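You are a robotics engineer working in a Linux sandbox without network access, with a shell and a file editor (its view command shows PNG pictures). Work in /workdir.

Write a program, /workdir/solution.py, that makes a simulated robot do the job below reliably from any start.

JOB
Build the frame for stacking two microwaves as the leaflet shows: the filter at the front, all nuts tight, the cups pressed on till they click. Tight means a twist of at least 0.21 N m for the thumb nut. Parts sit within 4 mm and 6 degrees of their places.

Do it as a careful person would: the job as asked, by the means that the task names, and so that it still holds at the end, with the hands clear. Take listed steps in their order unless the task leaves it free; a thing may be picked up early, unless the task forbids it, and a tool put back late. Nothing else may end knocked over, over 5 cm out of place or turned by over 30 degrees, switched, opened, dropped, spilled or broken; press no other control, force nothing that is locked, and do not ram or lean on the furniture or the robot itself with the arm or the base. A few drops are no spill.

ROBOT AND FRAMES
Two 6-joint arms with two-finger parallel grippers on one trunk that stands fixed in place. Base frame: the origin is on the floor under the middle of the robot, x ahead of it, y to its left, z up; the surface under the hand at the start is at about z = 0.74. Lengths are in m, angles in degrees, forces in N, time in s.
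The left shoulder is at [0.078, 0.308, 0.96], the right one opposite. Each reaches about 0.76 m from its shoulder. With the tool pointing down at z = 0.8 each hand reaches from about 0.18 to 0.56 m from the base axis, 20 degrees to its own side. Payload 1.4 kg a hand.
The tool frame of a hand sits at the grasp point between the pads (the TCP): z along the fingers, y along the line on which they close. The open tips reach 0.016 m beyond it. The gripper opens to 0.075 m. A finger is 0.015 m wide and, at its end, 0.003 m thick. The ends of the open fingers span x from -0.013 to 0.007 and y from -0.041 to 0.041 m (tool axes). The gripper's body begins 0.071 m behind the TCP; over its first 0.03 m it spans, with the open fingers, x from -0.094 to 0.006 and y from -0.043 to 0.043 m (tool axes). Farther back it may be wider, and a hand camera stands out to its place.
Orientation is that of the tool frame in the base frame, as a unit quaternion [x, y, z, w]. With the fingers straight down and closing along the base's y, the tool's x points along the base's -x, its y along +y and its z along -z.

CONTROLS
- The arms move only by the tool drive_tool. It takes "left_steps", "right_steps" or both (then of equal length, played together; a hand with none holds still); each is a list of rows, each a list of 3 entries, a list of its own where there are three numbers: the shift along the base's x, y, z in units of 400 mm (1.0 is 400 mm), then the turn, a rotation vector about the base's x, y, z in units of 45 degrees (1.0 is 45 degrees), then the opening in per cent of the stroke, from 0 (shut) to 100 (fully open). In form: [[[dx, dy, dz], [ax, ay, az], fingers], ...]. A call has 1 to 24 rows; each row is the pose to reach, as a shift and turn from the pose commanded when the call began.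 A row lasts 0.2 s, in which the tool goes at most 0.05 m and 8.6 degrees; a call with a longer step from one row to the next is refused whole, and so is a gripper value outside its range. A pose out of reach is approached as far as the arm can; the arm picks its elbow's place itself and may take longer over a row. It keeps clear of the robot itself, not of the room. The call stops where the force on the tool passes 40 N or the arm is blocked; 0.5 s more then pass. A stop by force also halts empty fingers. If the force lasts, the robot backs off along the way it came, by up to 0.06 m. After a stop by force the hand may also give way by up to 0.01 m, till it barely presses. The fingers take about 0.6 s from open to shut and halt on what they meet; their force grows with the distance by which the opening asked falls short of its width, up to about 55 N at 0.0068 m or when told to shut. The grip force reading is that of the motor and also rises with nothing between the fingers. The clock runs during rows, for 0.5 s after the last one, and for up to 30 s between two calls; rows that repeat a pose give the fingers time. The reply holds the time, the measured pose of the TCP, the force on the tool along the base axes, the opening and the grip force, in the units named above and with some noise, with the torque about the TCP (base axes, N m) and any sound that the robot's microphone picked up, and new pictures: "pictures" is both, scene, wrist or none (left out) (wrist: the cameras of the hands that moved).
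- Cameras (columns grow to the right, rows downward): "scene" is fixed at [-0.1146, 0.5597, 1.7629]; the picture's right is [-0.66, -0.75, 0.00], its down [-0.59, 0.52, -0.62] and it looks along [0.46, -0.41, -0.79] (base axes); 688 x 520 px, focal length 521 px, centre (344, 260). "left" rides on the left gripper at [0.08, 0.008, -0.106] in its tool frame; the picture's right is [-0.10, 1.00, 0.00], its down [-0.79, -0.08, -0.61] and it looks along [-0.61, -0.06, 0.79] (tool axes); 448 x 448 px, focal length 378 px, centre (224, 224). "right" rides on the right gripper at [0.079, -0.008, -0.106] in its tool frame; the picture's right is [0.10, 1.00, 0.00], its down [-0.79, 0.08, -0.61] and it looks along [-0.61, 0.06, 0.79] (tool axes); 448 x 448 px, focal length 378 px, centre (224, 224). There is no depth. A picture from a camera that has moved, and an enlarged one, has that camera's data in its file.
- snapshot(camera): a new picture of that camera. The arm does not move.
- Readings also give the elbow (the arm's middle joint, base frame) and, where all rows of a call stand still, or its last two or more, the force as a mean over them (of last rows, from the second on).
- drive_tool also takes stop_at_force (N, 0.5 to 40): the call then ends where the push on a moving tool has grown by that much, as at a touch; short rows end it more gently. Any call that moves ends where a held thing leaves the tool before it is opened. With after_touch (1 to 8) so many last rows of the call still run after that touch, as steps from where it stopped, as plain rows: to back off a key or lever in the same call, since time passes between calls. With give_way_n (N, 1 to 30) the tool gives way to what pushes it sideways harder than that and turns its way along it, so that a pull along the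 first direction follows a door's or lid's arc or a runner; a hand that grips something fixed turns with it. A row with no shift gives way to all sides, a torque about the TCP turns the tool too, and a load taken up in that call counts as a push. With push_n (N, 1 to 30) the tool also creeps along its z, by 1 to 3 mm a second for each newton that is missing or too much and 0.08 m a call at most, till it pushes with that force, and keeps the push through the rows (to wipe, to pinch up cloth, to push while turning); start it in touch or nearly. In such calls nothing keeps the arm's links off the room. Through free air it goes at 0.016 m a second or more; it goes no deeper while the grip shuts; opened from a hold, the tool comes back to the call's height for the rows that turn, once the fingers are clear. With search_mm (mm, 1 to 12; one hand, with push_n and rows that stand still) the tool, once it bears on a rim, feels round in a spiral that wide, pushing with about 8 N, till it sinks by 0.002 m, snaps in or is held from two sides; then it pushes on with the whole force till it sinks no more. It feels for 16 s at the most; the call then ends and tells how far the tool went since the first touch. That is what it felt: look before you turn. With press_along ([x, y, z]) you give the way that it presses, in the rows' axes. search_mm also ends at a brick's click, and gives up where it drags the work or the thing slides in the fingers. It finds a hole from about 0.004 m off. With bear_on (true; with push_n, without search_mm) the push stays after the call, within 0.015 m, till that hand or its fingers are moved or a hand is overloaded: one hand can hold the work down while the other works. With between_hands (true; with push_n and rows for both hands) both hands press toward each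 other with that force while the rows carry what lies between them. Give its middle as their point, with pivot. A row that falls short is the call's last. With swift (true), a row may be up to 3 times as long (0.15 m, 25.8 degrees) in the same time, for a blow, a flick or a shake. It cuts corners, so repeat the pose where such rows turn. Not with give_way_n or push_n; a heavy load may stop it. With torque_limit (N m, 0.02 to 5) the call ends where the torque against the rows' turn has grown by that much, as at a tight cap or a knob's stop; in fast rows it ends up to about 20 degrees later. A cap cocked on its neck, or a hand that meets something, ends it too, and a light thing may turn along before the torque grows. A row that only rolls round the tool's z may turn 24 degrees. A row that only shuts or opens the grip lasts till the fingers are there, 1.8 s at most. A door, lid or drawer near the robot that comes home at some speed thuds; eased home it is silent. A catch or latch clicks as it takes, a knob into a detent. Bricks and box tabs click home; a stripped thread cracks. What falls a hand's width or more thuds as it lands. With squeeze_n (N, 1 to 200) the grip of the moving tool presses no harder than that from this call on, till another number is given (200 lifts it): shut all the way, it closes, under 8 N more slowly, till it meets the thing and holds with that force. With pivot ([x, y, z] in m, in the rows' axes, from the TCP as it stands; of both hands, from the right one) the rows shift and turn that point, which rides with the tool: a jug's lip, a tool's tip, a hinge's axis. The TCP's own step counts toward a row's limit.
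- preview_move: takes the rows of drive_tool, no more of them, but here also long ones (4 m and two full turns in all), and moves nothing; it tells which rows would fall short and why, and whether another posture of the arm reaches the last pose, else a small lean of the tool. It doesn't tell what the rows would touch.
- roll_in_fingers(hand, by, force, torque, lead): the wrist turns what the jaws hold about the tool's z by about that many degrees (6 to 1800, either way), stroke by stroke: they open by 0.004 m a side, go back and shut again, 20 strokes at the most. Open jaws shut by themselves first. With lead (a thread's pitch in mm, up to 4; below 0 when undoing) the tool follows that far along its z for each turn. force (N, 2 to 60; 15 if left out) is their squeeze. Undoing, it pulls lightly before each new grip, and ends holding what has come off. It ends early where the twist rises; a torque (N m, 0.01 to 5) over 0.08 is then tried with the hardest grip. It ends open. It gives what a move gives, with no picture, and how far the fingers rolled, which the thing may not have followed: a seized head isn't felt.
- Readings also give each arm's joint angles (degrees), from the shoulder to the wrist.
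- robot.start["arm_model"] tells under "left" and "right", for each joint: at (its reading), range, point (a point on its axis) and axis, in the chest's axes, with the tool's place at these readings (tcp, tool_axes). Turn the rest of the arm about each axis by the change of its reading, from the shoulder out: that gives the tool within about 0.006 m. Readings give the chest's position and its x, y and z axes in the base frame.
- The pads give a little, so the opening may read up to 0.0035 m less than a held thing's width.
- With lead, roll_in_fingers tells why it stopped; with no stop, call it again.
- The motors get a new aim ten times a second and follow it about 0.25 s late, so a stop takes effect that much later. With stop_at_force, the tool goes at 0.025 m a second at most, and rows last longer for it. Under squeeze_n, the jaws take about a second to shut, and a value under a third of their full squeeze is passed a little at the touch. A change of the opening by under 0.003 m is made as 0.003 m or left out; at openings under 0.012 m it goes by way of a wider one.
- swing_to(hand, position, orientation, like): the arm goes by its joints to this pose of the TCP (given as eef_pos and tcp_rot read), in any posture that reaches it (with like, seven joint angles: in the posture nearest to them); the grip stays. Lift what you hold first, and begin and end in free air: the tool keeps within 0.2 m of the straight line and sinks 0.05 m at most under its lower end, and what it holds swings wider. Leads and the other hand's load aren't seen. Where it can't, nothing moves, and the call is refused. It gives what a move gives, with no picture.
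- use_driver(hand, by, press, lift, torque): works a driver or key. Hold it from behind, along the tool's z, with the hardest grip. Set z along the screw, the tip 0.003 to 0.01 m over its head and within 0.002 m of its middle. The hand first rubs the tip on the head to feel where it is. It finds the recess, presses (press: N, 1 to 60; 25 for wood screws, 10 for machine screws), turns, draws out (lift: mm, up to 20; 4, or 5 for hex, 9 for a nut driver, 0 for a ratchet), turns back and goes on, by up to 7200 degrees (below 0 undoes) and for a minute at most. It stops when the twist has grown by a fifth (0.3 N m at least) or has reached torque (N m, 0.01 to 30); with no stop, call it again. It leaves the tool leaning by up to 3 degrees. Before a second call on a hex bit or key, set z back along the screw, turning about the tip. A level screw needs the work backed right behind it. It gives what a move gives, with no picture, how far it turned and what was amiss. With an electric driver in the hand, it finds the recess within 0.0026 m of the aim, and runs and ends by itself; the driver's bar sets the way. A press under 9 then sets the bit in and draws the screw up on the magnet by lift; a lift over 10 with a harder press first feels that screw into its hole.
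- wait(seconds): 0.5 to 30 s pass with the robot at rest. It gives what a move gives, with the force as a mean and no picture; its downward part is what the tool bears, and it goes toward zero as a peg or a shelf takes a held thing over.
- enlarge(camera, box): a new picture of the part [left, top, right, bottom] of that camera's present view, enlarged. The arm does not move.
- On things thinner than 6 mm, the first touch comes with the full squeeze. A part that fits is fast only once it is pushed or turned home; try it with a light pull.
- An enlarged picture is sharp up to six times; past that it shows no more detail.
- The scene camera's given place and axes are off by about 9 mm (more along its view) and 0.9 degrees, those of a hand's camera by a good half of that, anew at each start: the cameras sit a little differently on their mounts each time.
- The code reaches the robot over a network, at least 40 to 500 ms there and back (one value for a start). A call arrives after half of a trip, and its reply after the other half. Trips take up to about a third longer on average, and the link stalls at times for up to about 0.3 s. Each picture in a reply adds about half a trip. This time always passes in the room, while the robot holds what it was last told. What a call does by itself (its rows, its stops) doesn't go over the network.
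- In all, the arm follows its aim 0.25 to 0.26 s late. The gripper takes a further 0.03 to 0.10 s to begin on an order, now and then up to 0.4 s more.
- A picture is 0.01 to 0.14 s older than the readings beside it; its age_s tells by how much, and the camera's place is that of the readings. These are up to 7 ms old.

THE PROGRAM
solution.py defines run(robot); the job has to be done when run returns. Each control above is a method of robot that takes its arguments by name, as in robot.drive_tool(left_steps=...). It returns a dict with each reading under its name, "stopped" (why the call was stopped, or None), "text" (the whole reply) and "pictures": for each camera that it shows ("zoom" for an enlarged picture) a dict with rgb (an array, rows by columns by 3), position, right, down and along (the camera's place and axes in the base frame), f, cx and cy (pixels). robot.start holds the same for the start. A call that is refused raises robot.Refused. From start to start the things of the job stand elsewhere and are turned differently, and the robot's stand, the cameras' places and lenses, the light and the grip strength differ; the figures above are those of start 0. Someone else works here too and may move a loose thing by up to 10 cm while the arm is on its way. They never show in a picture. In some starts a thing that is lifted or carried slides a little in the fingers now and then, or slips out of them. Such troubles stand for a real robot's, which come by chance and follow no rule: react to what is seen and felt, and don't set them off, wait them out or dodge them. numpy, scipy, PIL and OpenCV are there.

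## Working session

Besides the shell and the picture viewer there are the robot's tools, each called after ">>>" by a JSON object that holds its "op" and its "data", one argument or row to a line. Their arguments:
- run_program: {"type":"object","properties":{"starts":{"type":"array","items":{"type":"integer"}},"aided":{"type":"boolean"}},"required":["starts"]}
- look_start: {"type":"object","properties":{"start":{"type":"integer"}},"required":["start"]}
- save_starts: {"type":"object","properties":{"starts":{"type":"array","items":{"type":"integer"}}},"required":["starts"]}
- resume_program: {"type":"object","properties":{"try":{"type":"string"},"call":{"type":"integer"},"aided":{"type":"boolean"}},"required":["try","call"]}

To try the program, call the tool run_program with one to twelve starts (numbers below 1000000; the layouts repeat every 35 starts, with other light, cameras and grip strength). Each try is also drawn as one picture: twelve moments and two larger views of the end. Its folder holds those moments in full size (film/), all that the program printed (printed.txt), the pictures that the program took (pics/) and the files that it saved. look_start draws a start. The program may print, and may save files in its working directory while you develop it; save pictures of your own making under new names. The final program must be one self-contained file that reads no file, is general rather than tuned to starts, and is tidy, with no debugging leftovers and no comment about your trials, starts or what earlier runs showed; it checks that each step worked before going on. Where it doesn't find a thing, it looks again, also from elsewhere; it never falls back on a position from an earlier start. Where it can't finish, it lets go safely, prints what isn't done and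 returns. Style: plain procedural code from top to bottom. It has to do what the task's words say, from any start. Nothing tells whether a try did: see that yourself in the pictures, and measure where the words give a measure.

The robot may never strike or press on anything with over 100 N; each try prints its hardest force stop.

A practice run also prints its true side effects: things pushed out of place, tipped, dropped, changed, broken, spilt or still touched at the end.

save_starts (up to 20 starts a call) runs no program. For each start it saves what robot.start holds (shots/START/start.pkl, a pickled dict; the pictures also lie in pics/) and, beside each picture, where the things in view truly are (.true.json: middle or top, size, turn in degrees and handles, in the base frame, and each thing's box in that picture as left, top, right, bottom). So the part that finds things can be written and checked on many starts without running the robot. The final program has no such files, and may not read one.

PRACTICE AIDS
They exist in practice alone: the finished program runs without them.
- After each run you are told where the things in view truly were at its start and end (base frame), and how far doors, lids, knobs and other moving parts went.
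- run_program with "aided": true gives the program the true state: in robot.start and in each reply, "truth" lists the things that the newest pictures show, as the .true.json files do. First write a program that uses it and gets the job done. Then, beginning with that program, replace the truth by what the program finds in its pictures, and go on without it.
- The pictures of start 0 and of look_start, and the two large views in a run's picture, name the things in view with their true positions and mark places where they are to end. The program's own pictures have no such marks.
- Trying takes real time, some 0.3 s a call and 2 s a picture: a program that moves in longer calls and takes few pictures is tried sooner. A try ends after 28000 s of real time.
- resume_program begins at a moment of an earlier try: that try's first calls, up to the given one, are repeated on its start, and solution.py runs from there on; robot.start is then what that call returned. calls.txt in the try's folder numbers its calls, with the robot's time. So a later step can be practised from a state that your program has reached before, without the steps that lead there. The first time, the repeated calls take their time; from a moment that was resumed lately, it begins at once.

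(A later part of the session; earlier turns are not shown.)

```bash
cd /workdir; ls; wc -l src/*; ls dev; cat dev/ed.py; cat dev/build.py
```

```text
dev
m.png
m2.png
pics
runs
shots
solution.py
src
start0
   165 src/10_geometry.py
   189 src/20_shapes.py
   219 src/30_filter.py
   271 src/40_vision.py
   185 src/45_discover.py
   340 src/50_motion.py
   131 src/60_survey.py
   129 src/70_grasps.py
   292 src/80_handling.py
   421 src/85_fitting.py
    95 src/87_nuts.py
    17 src/88_cups.py
   146 src/90_job.py
  2600 total
armgap.py
base0.py
base1.py
build.py
cal.py
cal0.py
cal1.py
cal2.py
cal3.py
calls.py
dims.py
e1.py
e10.py
e11.py
e12.py
e13.py
e14.py
e15.py
e16.py
e17.py
e18.py
e2.py
e20.py
e21.py
e22.py
e23.py
e24.py
e25.py
e26.py
e27.py
e28.py
e3.py
e4.py
e5.py
e6.py
e7.py
e8.py
e9.py
ed.py
expnut.py
fits.py
harness.py
herr.py
jl.py
kin.py
lag.py
lg.sh
lib.py
mont.py
moves.py
one.py
panels.py
pred.py
prof.py
rect0.py
resume.txt
show.py
slips.py
smoke.py
sum.py
t10.py
t11.py
t12.py
t13.py
t14.py
t15.py
t16.py
t17.py
t18.py
t19.py
t2.py
t20.py
t21.py
t22.py
t23.py
t24.py
t25.py
t26.py
t27.py
t28.py
t29.py
t3.py
t30.py
t31.py
t32.py
t33.py
t34.py
t35.py
t36.py
t37.py
t38.py
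t39.py
t4.py
t40.py
t41.py
t42.py
t43.py
t44.py
t45.py
t46.py
t47.py
t48.py
t49.py
t5.py
t50.py
t6.py
t7.py
t8.py
t9.py
t_cal.py
tab.py
terms.py
tru.py
tz.py
vis0.py
def sub(path, old, new):
    path = '/workdir/src/' + path if '/' not in path else path
    s = open(path).read(); assert s.count(old) == 1, (path, old, s.count(old)); open(path, 'w').write(s.replace(old, new))
def swap(path, name, new):
    """Replaces a whole top-level function."""
    import re
    path = '/workdir/src/' + path; s = open(path).read()
    m = re.search(r'^def %s\(.*?(?=^\S|\Z)' % name, s[:], re.S | re.M)
    a = s.index('def %s(' % name); m = re.search(r'\n\n\n(?=\S)|\n*\Z', s[a:])
    open(path, 'w').write(s[:a] + new.strip('\n') + s[a + m.start():] if new else s[:a] + s[a + m.end():])
import sys, glob, re
parts = sorted(glob.glob('/workdir/src/*.py'))
src = ''.join(open(p).read() for p in parts)
if sys.argv[1] == 'final':
    src = re.sub(r',\n\s+dbg=\(.*\)\)  #dbg\n', ')\n', src)
    src = ''.join(l for l in src.splitlines(True) if not l.rstrip().endswith('#dbg')).rstrip() + '\n'
else:
    src += open('/workdir/dev/harness.py').read()
    for extra in sys.argv[1:]:
        if extra != 'dev': src += '\n' + open('/workdir/dev/' + extra + '.py').read()
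open('/workdir/solution.py', 'w').write(src); compile(src, 'solution.py', 'exec'); print(len(src.splitlines()), 'lines')
```

```bash
cd /workdir; cat src/50_motion.py
```

```text
# ---------------------------------------------------------------- moving the arms

FRICTION = np.array([0.3, 0.6, 0.5, 0.35, 0.35, 0.3])  # by how much each joint trails its command
STIFFNESS = np.array([80, 80, 80, 10, 10, 10]) * DEG
LEVER = np.array([0.5, 0.5, 0.4, 0.28, 0.22, 0.15]) * DEG
OWN_BODY = bundle(ROBOT_SOLIDS)
PARK = np.array([-35.0, -15, 95, 75, 90, 0])
UP = np.array([0, 0, 1.0])
RETREAT = 0.015
LIFT = shift(z=RETREAT)
SOUNDS = []
MISSED = {}  # kind: where a part was when it fell, or where it was looked for in vain


class Setback(Exception):
    """A step did not work out."""


def lost(name, how):
    """Gives up a part that is not where it should be; the setback to raise."""
    kind = BODY[name]['kind']
    MISSED[kind] = where(name)
    if BODY[name]['parent'] in SIDE:
        ARM[BODY[name]['parent']]['held'] = None
    forget(name)
    return Setback('a %s %s' % (kind, how))


def call(robot, control, **arguments):
    try:
        reply = getattr(robot, control)(**arguments)
    except robot.Refused as refusal:
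        raise Setback('%s was refused: %s' % (control, refusal))
    if 'left_eef_pos' in reply:
        take_readings(reply)
    SOUNDS.extend(line for line in reply['text'].splitlines() if line.startswith('heard'))
    dbg_call(control, arguments, reply)  #dbg
    return reply


def send(robot, hand, poses, hold=0, pictures='none', **options):
    """Plays commanded tool poses, with the hand's present grip."""
    arm, poses = ARM[hand], list(poses) + [poses[-1]] * hold
    for first in range(0, len(poses), 24):
        before, some = arm['command'], poses[first:first + 24]
        options[hand + '_steps'] = [[((pose[:3, 3] - before[:3, 3]) / 0.4).tolist(),
                                     (untwist(pose @ inverse(before))[3:] / (45 * DEG)).tolist(), arm['grip']] for pose in some]
        reply = call(robot, 'drive_tool', pictures=pictures, **options)
        arm['command'] = some[-1]
        if reply['stopped'] or 'out of reach' in reply['text']:
            arm.update(command=arm['read'], synced=False)
            if 'other arm' in reply['text']:
                ARM[OTHER[hand]]['berth'] = min(0.04, ARM[OTHER[hand]]['berth'] + 0.005)
            break
    if arm['held'] and (arm['opening'] < 1.2 * MM or 'left the tool' in (reply['stopped'] or '')):
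        raise lost(arm['held'], 'slipped out of the fingers')
    return reply


def snapshot(robot, hand):
    """A picture by a hand's camera, with fresh readings, taken at rest."""
    return make_view(send(robot, hand, [ARM[hand]['command']], pictures='wrist')['pictures'][hand], hand + ' camera')


def synchronise(robot, hand):
    """Makes the commanded pose known again after a stop; the tool must be in free air."""
    arm = ARM[hand]
    if not arm['synced']:
        arm['synced'] = True
        call(robot, 'swing_to', hand=hand, position=arm['command'][:3, 3].tolist(),
             orientation=Rotation.from_matrix(arm['command'][:3, :3]).as_quat().tolist())


def solve(hand, tool):
    """True joint angles for a tool pose in the room, or None."""
    return arm_joints(hand, inverse(BODY[hand + ' base']['pose']) @ tool)


def as_read(hand, q):
    read = q
    for _ in range(4):
        read = q - joint_errors(hand, read)
    return read


def joint_room(hand, q):
    """Degrees left to the nearest joint limit."""
    if q is None:
        return -99.0
    q = q - ARM[hand]['terms'][:6]
    return min((q - USABLE_LOW).min(), (HIGH - q).min())


def fixtures(hand, ignore=(), floor=0.04):
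    """The solids that a hand must keep clear of; the floor stands for all that may lie on the table unseen."""
    solids = [placed(TABLE_SOLID, shift(z=floor)), placed(LEAFLET_SOLID, where('plate'))] + ROBOT_SOLIDS
    for name in things():
        if name not in ignore and BODY[name]['parent'] != hand:
            solids += body_solids(name)
    return solids


def obstacles(hand):
    """The fixtures and the other arm, with the room that it needs to lower what it holds."""
    other = ARM[OTHER[hand]]
    solids = arm_solids(OTHER[hand], other['berth'])
    if other['held']:
        drop = np.clip(where(other['held'])[2, 3] - TABLE - 0.03, 0, 0.08)
        solids += [placed(planes, shift(z=-drop)) for planes in solids]
    return bundle(fixtures(hand) + solids)


def tool_balls(opening, load=None):
    """Balls that fill the gripper, and the load (kind, pose in the tool frame) if there is one."""
    finger = FINGER_BALLS + (0, opening / 2, 0, 0)
    racks = [(x, s * (opening / 2 + 0.015), -0.066, 0.012) for x in (-0.085, -0.05, -0.012) for s in (1, -1)]
    balls = [finger, finger * (1, -1, 1, 1), racks, TOOL_BALLS]
    if load:
        own = SHAPE[load[0]]['balls']
        balls.append(np.c_[moved(load[1], own[:, :3]), own[:, 3]])
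    return np.vstack(balls)


def load_of(hand):
    held = ARM[hand]['held']
    return held and (BODY[held]['kind'], BODY[held]['pose'])


def gap(scene, centres, radii):
    planes, starts = scene
    depths = np.maximum.reduceat(planes[:, :3] @ centres.T + planes[:, 3:], starts, axis=0)
    return (depths.min(axis=0) - radii).min()


def clearance(hand, q, scene, balls):
    """The room round an arm, or what is left of the margin that its controller keeps from the robot's body."""
    frames = true_frames(hand, q)
    parts = [(frames[6], balls), (frames[2], LINK_BALLS[2]), (frames[3], LINK_BALLS[3])]
    room = gap(scene, np.vstack([moved(frame, own[:, :3]) for frame, own in parts]),
               np.concatenate([own[:, 3] for _, own in parts]))
    if frames[6, 0, 3] > 0.38 or room < 0:
        return room
    read = arm_frames(hand, q - joint_errors(hand, q))[6]
    return min(room, gap(OWN_BODY, moved(read, balls[:, :3]), balls[:, 3]) - ARM[hand]['margin'])


def travel(a, b):
    """Roughly how far some part of the arm goes between two postures, in metres."""
    return np.linalg.norm((b - a) * LEVER)


def plan(hand, goal, margin=0.025):
    """Postures by way of which the arm gets to the goal with room to spare, or None."""
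    scene, balls = obstacles(hand), tool_balls(max(ARM[hand]['opening'], ARM[hand]['grip'] * 0.75 * MM), load_of(hand))
    start = true_joints(hand)
    ends = [(q, clearance(hand, q, scene, balls) - MM) for q in (start, goal)]

    def free(a, b):
        for share in RANDOM.permutation(np.linspace(0, 1, int(travel(a, b) / 0.015) + 2)):
            q = a + (b - a) * share
            if clearance(hand, q, scene, balls) < min([margin] + [room + 0.1 * travel(q, end) for end, room in ends]):
                return False
        return True

    if free(start, goal):
        return [goal]
    for scatter in (6, 12, 20, 35):
        ways = []
        for _ in range(60):
            offset = (RANDOM.normal(size=6) * (0.5, 0.7, 0.7, 1, 0.5, 0.5) - (0, 0.7, 0.3, 0, 0, 0)) * scatter
            shares = RANDOM.uniform(0, 1, 1) if RANDOM.random() < 0.4 else RANDOM.uniform(0, 0.2, 2) * (1, -1) + (0, 1)
            ways.append([start] + [np.clip(start + (goal - start) * share + offset, USABLE_LOW + 5, HIGH - 5)
                                   for share in shares] + [goal])
        for way in sorted(ways, key=lambda way: sum(map(travel, way[:-1], way[1:]))):
            if all(map(free, way[:-1], way[1:])):
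                return way[1:]
    return None


def rows_to(hand, before, after, pace):
    """Commanded poses from one commanded posture to another, at a share of the top speed."""
    count = 1
    while True:
        poses = [arm_frames(hand, before + (after - before) * i / count)[6] for i in range(count + 1)]
        worst = max(max(np.linalg.norm(a[:3, 3] - b[:3, 3]) / 0.048, angle_between(a, b) / 8.3)
                    for a, b in zip(poses[:-1], poses[1:])) / pace
        if worst <= 1:
            return poses[1:]
        count = int(math.ceil(count * worst))


def sag(hand, q):
    """What has to be added to the joints' commands to bear the load."""
    return (weight_torques(hand, q) - weight_torques(hand, q, weight_of(hand))) / STIFFNESS


def bearing(hand, point, force):
    """What has to be added to the joints' commands for a point of the tool to bear on something with a force."""
    frames = true_frames(hand, true_joints(hand))
    return np.r_[force, np.cross(moved(frames[6], point), force)] @ joint_twists(hand, frames) / STIFFNESS


def commands(hand, postures, pace, extras=None):
    """Commanded poses that lead the arm through true postures, ahead of it by what its joints trail and by some extras."""
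    arm = ARM[hand]
    postures = [as_read(hand, q) for q in [solve(hand, where(hand))] + postures]
    before, poses = arm_joints(hand, arm['command']), []
    ahead, turned = before - postures[0] - sag(hand, postures[0]), postures[0]
    for q, extra in zip(postures[1:], extras or [0.0] * len(postures)):
        moving = np.abs(q - turned) * LEVER > 0.15 * MM
        ahead = np.where(moving, np.sign(q - turned) * FRICTION, ahead)
        turned = np.where(moving, q, turned)
        after = np.clip(q + ahead + sag(hand, q) + extra, LOW, HIGH)
        poses += rows_to(hand, before, after, pace)
        before = after
    return poses


def go(robot, hand, q):
    """Goes to a posture through free air; False if there is no way."""
    way, load = plan(hand, q), load_of(hand)
    if not way:
        return False
    synchronise(robot, hand)
    reply = send(robot, hand, commands(hand, way, 0.4 if load and load[0] not in COLOUR else 1.0), 1)
    if reply['stopped']:
        raise Setback('the %s arm was stopped on its way' % hand)
    return 'other arm' not in reply['text']


def park(robot, hand):
    if travel(true_joints(hand), PARK) > 0.05:
        go(robot, hand, PARK)


def line(start, goal, step):
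    """Poses along the straight way to a goal."""
    count = int(max(np.linalg.norm(goal[:3, 3] - start[:3, 3]), angle_between(start, goal) * 0.004) / step) + 1
    return [between(start, goal, (i + 1) / count) for i in range(count)]


def postures_for(hand, tools):
    postures = [solve(hand, tool) for tool in tools]
    if min(joint_room(hand, q) for q in postures) < -2:
        raise Setback('a pose is out of reach')
    return postures


def glide(robot, hand, goal, step=0.02, hold=1):
    """Takes the tool along a straight line; the other hand makes way if need be."""
    for _ in range(2):
        reply = send(robot, hand, commands(hand, postures_for(hand, line(where(hand), goal, step)), 1.0), hold)
        if 'other arm' not in reply['text'] or ARM[OTHER[hand]]['held']:
            return
        park(robot, OTHER[hand])


def miss(hand, goal, points):
    """How far some points of the tool are from where the goal has them."""
    return moved(where(hand), points) - moved(goal, points)


def backed(command, back, distance):
    """A command moved by a distance along a retreat, which is given as a motion of the room."""
    return between(command, back @ command, distance / RETREAT)


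def sink(robot, hand, depth, back=LIFT):
    """Lowers the command slowly, or moves it against another retreat."""
    steps = np.linspace(0, depth, min(5, int(abs(depth) / MM) + 1) + int(abs(depth) / 0.008) + 1)[1:]
    send(robot, hand, [backed(ARM[hand]['command'], back, -step) for step in steps], 1)


def come_in(robot, hand, command, back=LIFT):
    """Goes to a command by way of a short retreat, so that the joints' friction always acts alike."""
    way = [backed(command, back, away * MM) for away in (15, 15, 11, 7, 4, 2, 0)]
    send(robot, hand, line(ARM[hand]['command'], way[0], 0.01) + way[1:], 1)


def hover(robot, hand, goal, points, near, tries=4, back=LIFT, askew=1.5):
    """Brings some points of the tool to their goals, correcting the command by what the readings show."""
    centre = moved(goal, np.mean(points, axis=0))
    for attempt in range(tries):
        off = miss(hand, goal, points)
        dbg_hover(hand, goal, off)  #dbg
        if max(np.linalg.norm(off * (1, 1, 0.3), axis=1).max() / near, angle_between(where(hand), goal) / askew) < 1 + attempt / 5:
            return
        error = untwist(shift(*-centre) @ where(hand) @ inverse(goal) @ shift(*centre))
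        gain = 0.9 if np.abs(off).max() > 5 * MM else np.array([0.65, 0.65, 0.45, 0.5, 0.5, 0.5])
        come_in(robot, hand, about(centre, *np.split(-gain * error, 2)) @ ARM[hand]['command'], back)


def press(robot, hand, point, force, pace=0.3):
    """Sets the joints' commands off their readings so that a point of the tool bears on something with a force."""
    arm = ARM[hand]
    before = arm_joints(hand, arm['command'])
    after = np.clip(arm_joints(hand, arm['read']) + bearing(hand, point, force) + sag(hand, arm['q']), LOW, HIGH)
    return send(robot, hand, rows_to(hand, before, after, min(pace, travel(before, after) * 8 + 0.01)), 1)


def relax(robot, hand):
    """Takes the push out of an arm that touches something."""
    press(robot, hand, (0, 0, 0), np.zeros(3))


def want_opening(hand, opening):
    """Sets the opening that the next rows ask for."""
    ARM[hand]['grip'] = float(np.clip(opening / 0.075 * 100, 0, 100))


def set_grip(robot, hand, opening, hold=0, **options):
    want_opening(hand, opening)
    return send(robot, hand, [ARM[hand]['command']], hold, **options)


def viewing_pose(hand, target, distance, attitude):
    """The tool pose with this attitude that shows the target above the fingers in the picture."""
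    ray = np.array([0, -0.2, 1]) / math.hypot(0.2, 1)
    offset = moved(attitude @ BODY[hand + ' camera']['pose'], ray * distance)
    return shift(*(np.array(target) - offset)) @ attitude


def look(robot, hand, target, distance, yaw, tilt, side=0.0, name=None):
    """A picture of a point, from the reachable place most like the one asked for that shows it, and a panel from aside."""
    scene, balls = obstacles(hand), tool_balls(ARM[hand]['opening'], load_of(hand))
    screens = ROBOT_SOLIDS + arm_solids(OTHER[hand]) + [
        planes for other in things() if other not in (name, ARM[hand]['held']) for planes in body_solids(other)]
    changes = block(range(-120, 121, 15), range(-48, 49, 8), (0, -0.15, 0.15, 0.3, 0.6, 1.0))
    for more_yaw, more_tilt, farther in changes[np.argsort(np.sum((changes / (30, 12, 0.15)) ** 2, axis=1))]:
        tool = viewing_pose(hand, target, distance * (1 + farther), pointing(yaw + more_yaw, tilt + more_tilt, side))
        eye, q = (tool @ BODY[hand + ' camera']['pose'])[:3, 3], solve(hand, tool)
        if name and BODY[name]['kind'] in PANELS and abs((eye - target) @ where(name)[:3, 1]) < 0.42 * np.linalg.norm(eye - target):
            continue
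        if joint_room(hand, q) < 4 or clearance(hand, q, scene, balls) < 0.025:
            continue
        if not hidden(eye, np.array([target], float), screens, 0.025)[0] and go(robot, hand, q):
            return snapshot(robot, hand)
    return None
```

```bash
cd /workdir; cat src/88_cups.py src/87_nuts.py src/90_job.py
```

```text
# ---------------------------------------------------------------- pressing a cup on

def press_on(robot, hand, name, place):
    """Presses a cup that stands on its peg, with the fingertips in its hollow, harder and harder till it clicks."""
    tool = touch(robot, hand, name, (0, 0, 1.5 * MM))
    SOUNDS.clear()
    for force in (6, 13, 18, 21, 24, 27, 30, 33):
        reply = press(robot, hand, SHUT_TIP, -force * UP)
        dbg_log('press', force, (miss(hand, tool, SHUT_TIP) / MM).round(1), ARM[hand]['force'])  #dbg
        if SOUNDS or reply['stopped'] or np.abs(miss(hand, tool, SHUT_TIP)).max() > 9 * MM:
            break
    relax(robot, hand)
    withdraw(robot, hand, 0.05)
    if not any(word in sound for sound in SOUNDS for word in ('snap', 'click')):
        raise Setback('a cup does not click')


# ---------------------------------------------------------------- running a nut down

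PITCH = 1.25 * MM
NUT_OPENING = 0.05
BENT = 48  # an elbow that reads less is too nearly straight for a stroke
STROKE_STEP = np.array([8, 8, 8, 12, 21, 21])  # the most that each joint turns in a row


def on_nut(centre, yaw, tilt):
    """The tool pose that pinches the rim of an upright nut."""
    return shift(*centre) @ shift(z=2.5 * MM) @ pointing(yaw, tilt) @ shift(3 * MM, 0, 5 * MM - FINGERTIP)


def plan_strokes(hand, name, centre):
    """The tilt of the tool, and the first and last yaw, of the longest clockwise stroke round a nut."""
    scene, balls = bundle(fixtures(hand, [name], 0.0)), tool_balls(NUT_OPENING)
    facing = math.atan2(centre[1] - 0.3 * SIDE[hand], centre[0] - 0.06) / DEG
    best = (0, 0, [])
    for tilt in range(0, 46, 5):
        yaws = []
        for yaw in facing + np.arange(120, -121, -7.5):
            low, high = (solve(hand, on_nut(centre + (0, 0, z), yaw, tilt)) for z in (0, 0.015))
            free = (min(joint_room(hand, low), joint_room(hand, high)) > 5 and as_read(hand, low)[2] > BENT
                    and clearance(hand, low, scene, balls) > 0)
            yaws = yaws + [yaw] if free else []
            spare = max(0, len(yaws) - 23)
            some = yaws[spare // 2:][:23]
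            best = max(best, (len(some) + 0.01 * spare - abs(tilt - 15) / 8, tilt, some))
    _, tilt, yaws = best
    if len(yaws) < 7:
        raise Setback('a nut is out of reach')
    return tilt, yaws[0], yaws[-1]


def stroke(robot, hand, centre, tilt, start, stop, opening, **options):
    """Sets the grip, then swings the tool round a nut from one yaw to another."""
    want_opening(hand, opening)
    postures = postures_for(hand, [on_nut(centre, yaw, tilt) for yaw in np.linspace(start, stop, 61)])
    rows = np.cumsum(np.abs(np.diff(postures, axis=0) / STROKE_STEP).max(axis=1))
    marks = np.linspace(0, rows[-1], int(rows[-1]) + 2)[1:]
    postures = [postures[np.argmin(np.abs(rows - mark)) + 1] for mark in marks]
    if send(robot, hand, [ARM[hand]['command']] + commands(hand, postures, 3.0), 1, swift=True, **options)['stopped']:
        raise Setback('the hand is stopped at a nut')


def twist_home(robot, hand, centre, tilt, start, stop, idle):
    """Turns a nut on in small steps with a firm grip; gives whether it is then tight, and the yaw reached."""
    set_grip(robot, hand, 0, 1, squeeze_n=42)
    twists = [0.0]
    for yaw in np.arange(start - 4, max(stop, start - 60), -4):
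        send(robot, hand, commands(hand, postures_for(hand, [on_nut(centre, yaw, tilt)]), 1.0), 2)
        twists.append(ARM[hand]['twist'] - idle)
        if twists[-1] > 0.37 or min(twists[-2:]) > 0.3:
            break
    dbg_log('twists', '%.2f' % idle, np.round(twists, 2), ARM[hand]['opening'] / MM, ARM[hand]['squeeze'])  #dbg
    return ARM[hand]['opening'] > 0.02 and (twists[-1] > 0.37 or sorted(twists)[-2] > 0.28), yaw


def tighten(robot, hand, name, place):
    """Runs a nut down its thread, with a grip so light that it slips at the seat, and then twists it tight."""
    seat = (where('plate') @ place)[:3, 3]
    tilt, start, stop = plan_strokes(hand, name, seat)
    dbg_log('strokes', tilt, start - stop)  #dbg
    advance = PITCH * (start - stop) / 360
    height, trim, idle = offsets(name, place)[0, 2], np.zeros(3), []
    want_opening(hand, NUT_OPENING)
    move(robot, hand, on_nut(seat + (0, 0, 0.03), start, tilt))
    glide(robot, hand, on_nut(seat + (0, 0, height + 2 * MM), start, tilt), 0.005)
    for number in range(int(0.014 / advance)):
        if number % 5 == 0:
            view = snapshot(robot, hand)
            register(view)
            if track(view, name, [spread(0.3, 0.3, 3, 1, 1, 0)]) and abs(offsets(name, place)[0, 2] - height) > 2.2 * MM:
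                height = offsets(name, place)[0, 2]
            seat = (where('plate') @ place)[:3, 3]
        centre = seat + (0, 0, max(height, 0))
        off = miss(hand, on_nut(centre, start, tilt), (0, 0, FINGERTIP))
        trim = np.clip(trim - 0.4 * off * (number > 0), -6 * MM, 6 * MM)
        if np.abs(off).max() > 3 * MM:
            hover(robot, hand, on_nut(centre, start, tilt), [(0, 0, FINGERTIP)], 1.5 * MM, 2)
        stroke(robot, hand, centre - (0, 0, 1.5 * MM), tilt, start, stop, 0, squeeze_n=12)
        dbg_log('stroke', number, '%.1f' % (height / MM), (off / MM).round(1), '%.1f' % (ARM[hand]['opening'] / MM), ARM[hand]['squeeze'], ARM[hand]['twist'], ARM[hand]['force'])  #dbg
        idle.append(ARM[hand]['twist'])
        height -= advance
        stroke(robot, hand, centre + trim - (0, 0, advance * (height > 0)), tilt, stop, start, NUT_OPENING)
        if height < -0.4 * MM:
            tight, yaw = twist_home(robot, hand, seat, tilt, start, stop, np.clip(np.median(idle), 0, 0.15))
            relax(robot, hand)
            stroke(robot, hand, seat + trim, tilt, yaw, start, NUT_OPENING)
            if tight:
                return withdraw(robot, hand, 0.04)
    withdraw(robot, hand, 0.04)
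    raise Setback('a nut does not get tight')


# ---------------------------------------------------------------- the job

def corners(x, z):
    return [shift(s * x, y, z) for y in (0.23, -0.23) for s in (1, -1)]


def sides(x, z):
    return [shift(x, y, z) for y in (0.23, -0.23)]


# The leaflet's steps, with the places in the plate's frame; its x axis points away from the front.
STEPS = [(kind, place) for kind, places in (
    ('pillar', corners(0.13, 0.028)),
    ('long vent', [shift(0.13, 0, 0.027) @ turn(2, 90)]),
    ('short vent', sides(0, 0.027)),
    ('filter', [shift(-0.13, 0, 0.027) @ turn(2, 90)]),
    ('rail', sides(0, 0.058)),
    ('nut', corners(0.13, 0.07075)),
    ('cup', corners(0.18, 0.0725)),
    ('stop', sides(0.21675, 0.0785)),
) for place in places]
# How far over its place a part rests before it is made fast, and what makes it fast.
FASTENING = {'nut': (7.3 * MM, tighten), 'cup': (MM, press_on)}


def hands_for(place):
    return [hand for hand in SIDE if SIDE[hand] * place[1, 3] > -0.1]


def holder():
    return next((hand for hand in SIDE if ARM[hand]['held']), None)


def put_on(robot, kind, place):
    """Fetches a part of a kind and brings it to rest at a place on the plate; gives its name."""
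    for _ in range(4):
        hand = holder() or pick(robot, find(robot, kind, place), place, hands_for(place))
        name = ARM[hand]['held']
        end = reachable_end(hand, goal_choices(name, place))
        if kind in PANELS and (end is None or angle_between(BODY[name]['pose'], ARM[hand]['planned']) > 12):
            straighten(robot, hand, place)
            end = reachable_end(hand, goal_choices(name, place))
        if end is not None:
            return (fit_small if kind in COLOUR else fit_long)(robot, hand, place, end)
        if kind not in PANELS:
            set_down(robot, hand, place)
    raise Setback('a %s cannot be taken so that it fits' % kind)


def back_off(robot):
    """Frees the empty hands from whatever they may touch."""
    for hand, arm in ARM.items():
        if not arm['held'] and clearance(hand, true_joints(hand), obstacles(hand), tool_balls(arm['opening'])) < 0:
            with contextlib.suppress(Setback):
                relax(robot, hand)
                if arm['grip'] == 0 and arm['opening'] > 2 * MM:
                    set_grip(robot, hand, arm['opening'] + 0.012, 1)
                withdraw(robot, hand, 0.05)


def install(robot, kind, place):
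    """Does one step of the leaflet, beginning anew after a setback, and with a new grasp after three with the same."""
    proud, fasten = FASTENING.get(kind, (0.0, None))
    name, in_hand = None, 0
    for tries_left in range(11, -1, -1):
        try:
            if in_hand == 3 and kind not in PANELS:
                set_down(robot, holder(), place)
            name = name or put_on(robot, kind, place @ shift(z=proud))
            if fasten:
                hand = hands_for(place)[0]
                fasten(robot, hand, name, place)
                loosen(name, spread(0.3, 0.3, 1, 1, 1, 0))
                accept(name, place, check_seat(robot, hand, name, place))
            return
        except Setback as setback:
            dbg_log('SETBACK', setback)  #dbg
            dbg_setback()  #dbg
            back_off(robot)
            name = name if name in built() else None
            in_hand = in_hand % 3 + 1 if holder() else 0
            if not tries_left:
                raise setback


def bring_stop_near(robot, place):
    """Moves a stop onto the plate if the finished frame would leave no way to take and fit it; True if there is one."""
    frame = [placed(planes, where('plate') @ spot) for kind, spot in STEPS if kind != 'stop'
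             for planes in SHAPE[kind]['solids']]
    for _ in range(6):
        try:
            if not holder():
                name = find(robot, 'stop', place)
                if choose_grasp(name, hands_for(place), goal_choices(name, place), frame):
                    return True
                pick(robot, name, place, SIDE, relay=True)
            set_down(robot, holder(), place)
        except Setback as setback:
            dbg_log('SETBACK', setback)  #dbg
            back_off(robot)
            if 'out of reach' in str(setback) and not holder():
                break
    return False


def get_bearings(robot):
    """Calibrates on the plate and finds the parts, beginning anew after a setback."""
    for tries_left in range(2, -1, -1):
        try:
            calibrate(robot)
            return survey(robot)
        except Setback as setback:
            dbg_log('SETBACK', setback)  #dbg
            reset_filter(robot.start)
            if not tries_left:
                raise setback


def run(robot):
    start_filter(robot.start)
    left, awkward = list(STEPS), [place for kind, place in STEPS if kind == 'stop']
    JOB.update(left=left, awkward=awkward); was = resumed(robot); left, awkward = JOB.setdefault('left', STEPS[len(JOB.get('parts', ())):]), JOB['awkward']  #dbg
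    try:
        get_bearings(robot)
        while left:
            kind, place = left[0]
            checkpoint(robot, '%d %s' % (len(STEPS) - len(left) + 1, kind))  #dbg
            if len(STEPS) - len(left) in (0, 5, 7, 8, 9):
                awkward[:] = [spot for spot in awkward if not bring_stop_near(robot, spot)]
            install(robot, kind, place)
            left.pop(0)
        print('The frame is built.')
        log('ALL DONE')  #dbg
    except Setback as setback:
        print('Stopped because %s. Not fitted: %s.' % (setback, ', '.join(kind for kind, _ in left)))
        log('FAILED', setback)  #dbg
        with contextlib.suppress(Setback):
            if holder():
                set_down(robot, holder(), left[0][1])
    except Exception:  #dbg
        log('FAILED', traceback.format_exc())  #dbg
    for hand in SIDE:
        with contextlib.suppress(Setback):
            park(robot, hand)
```

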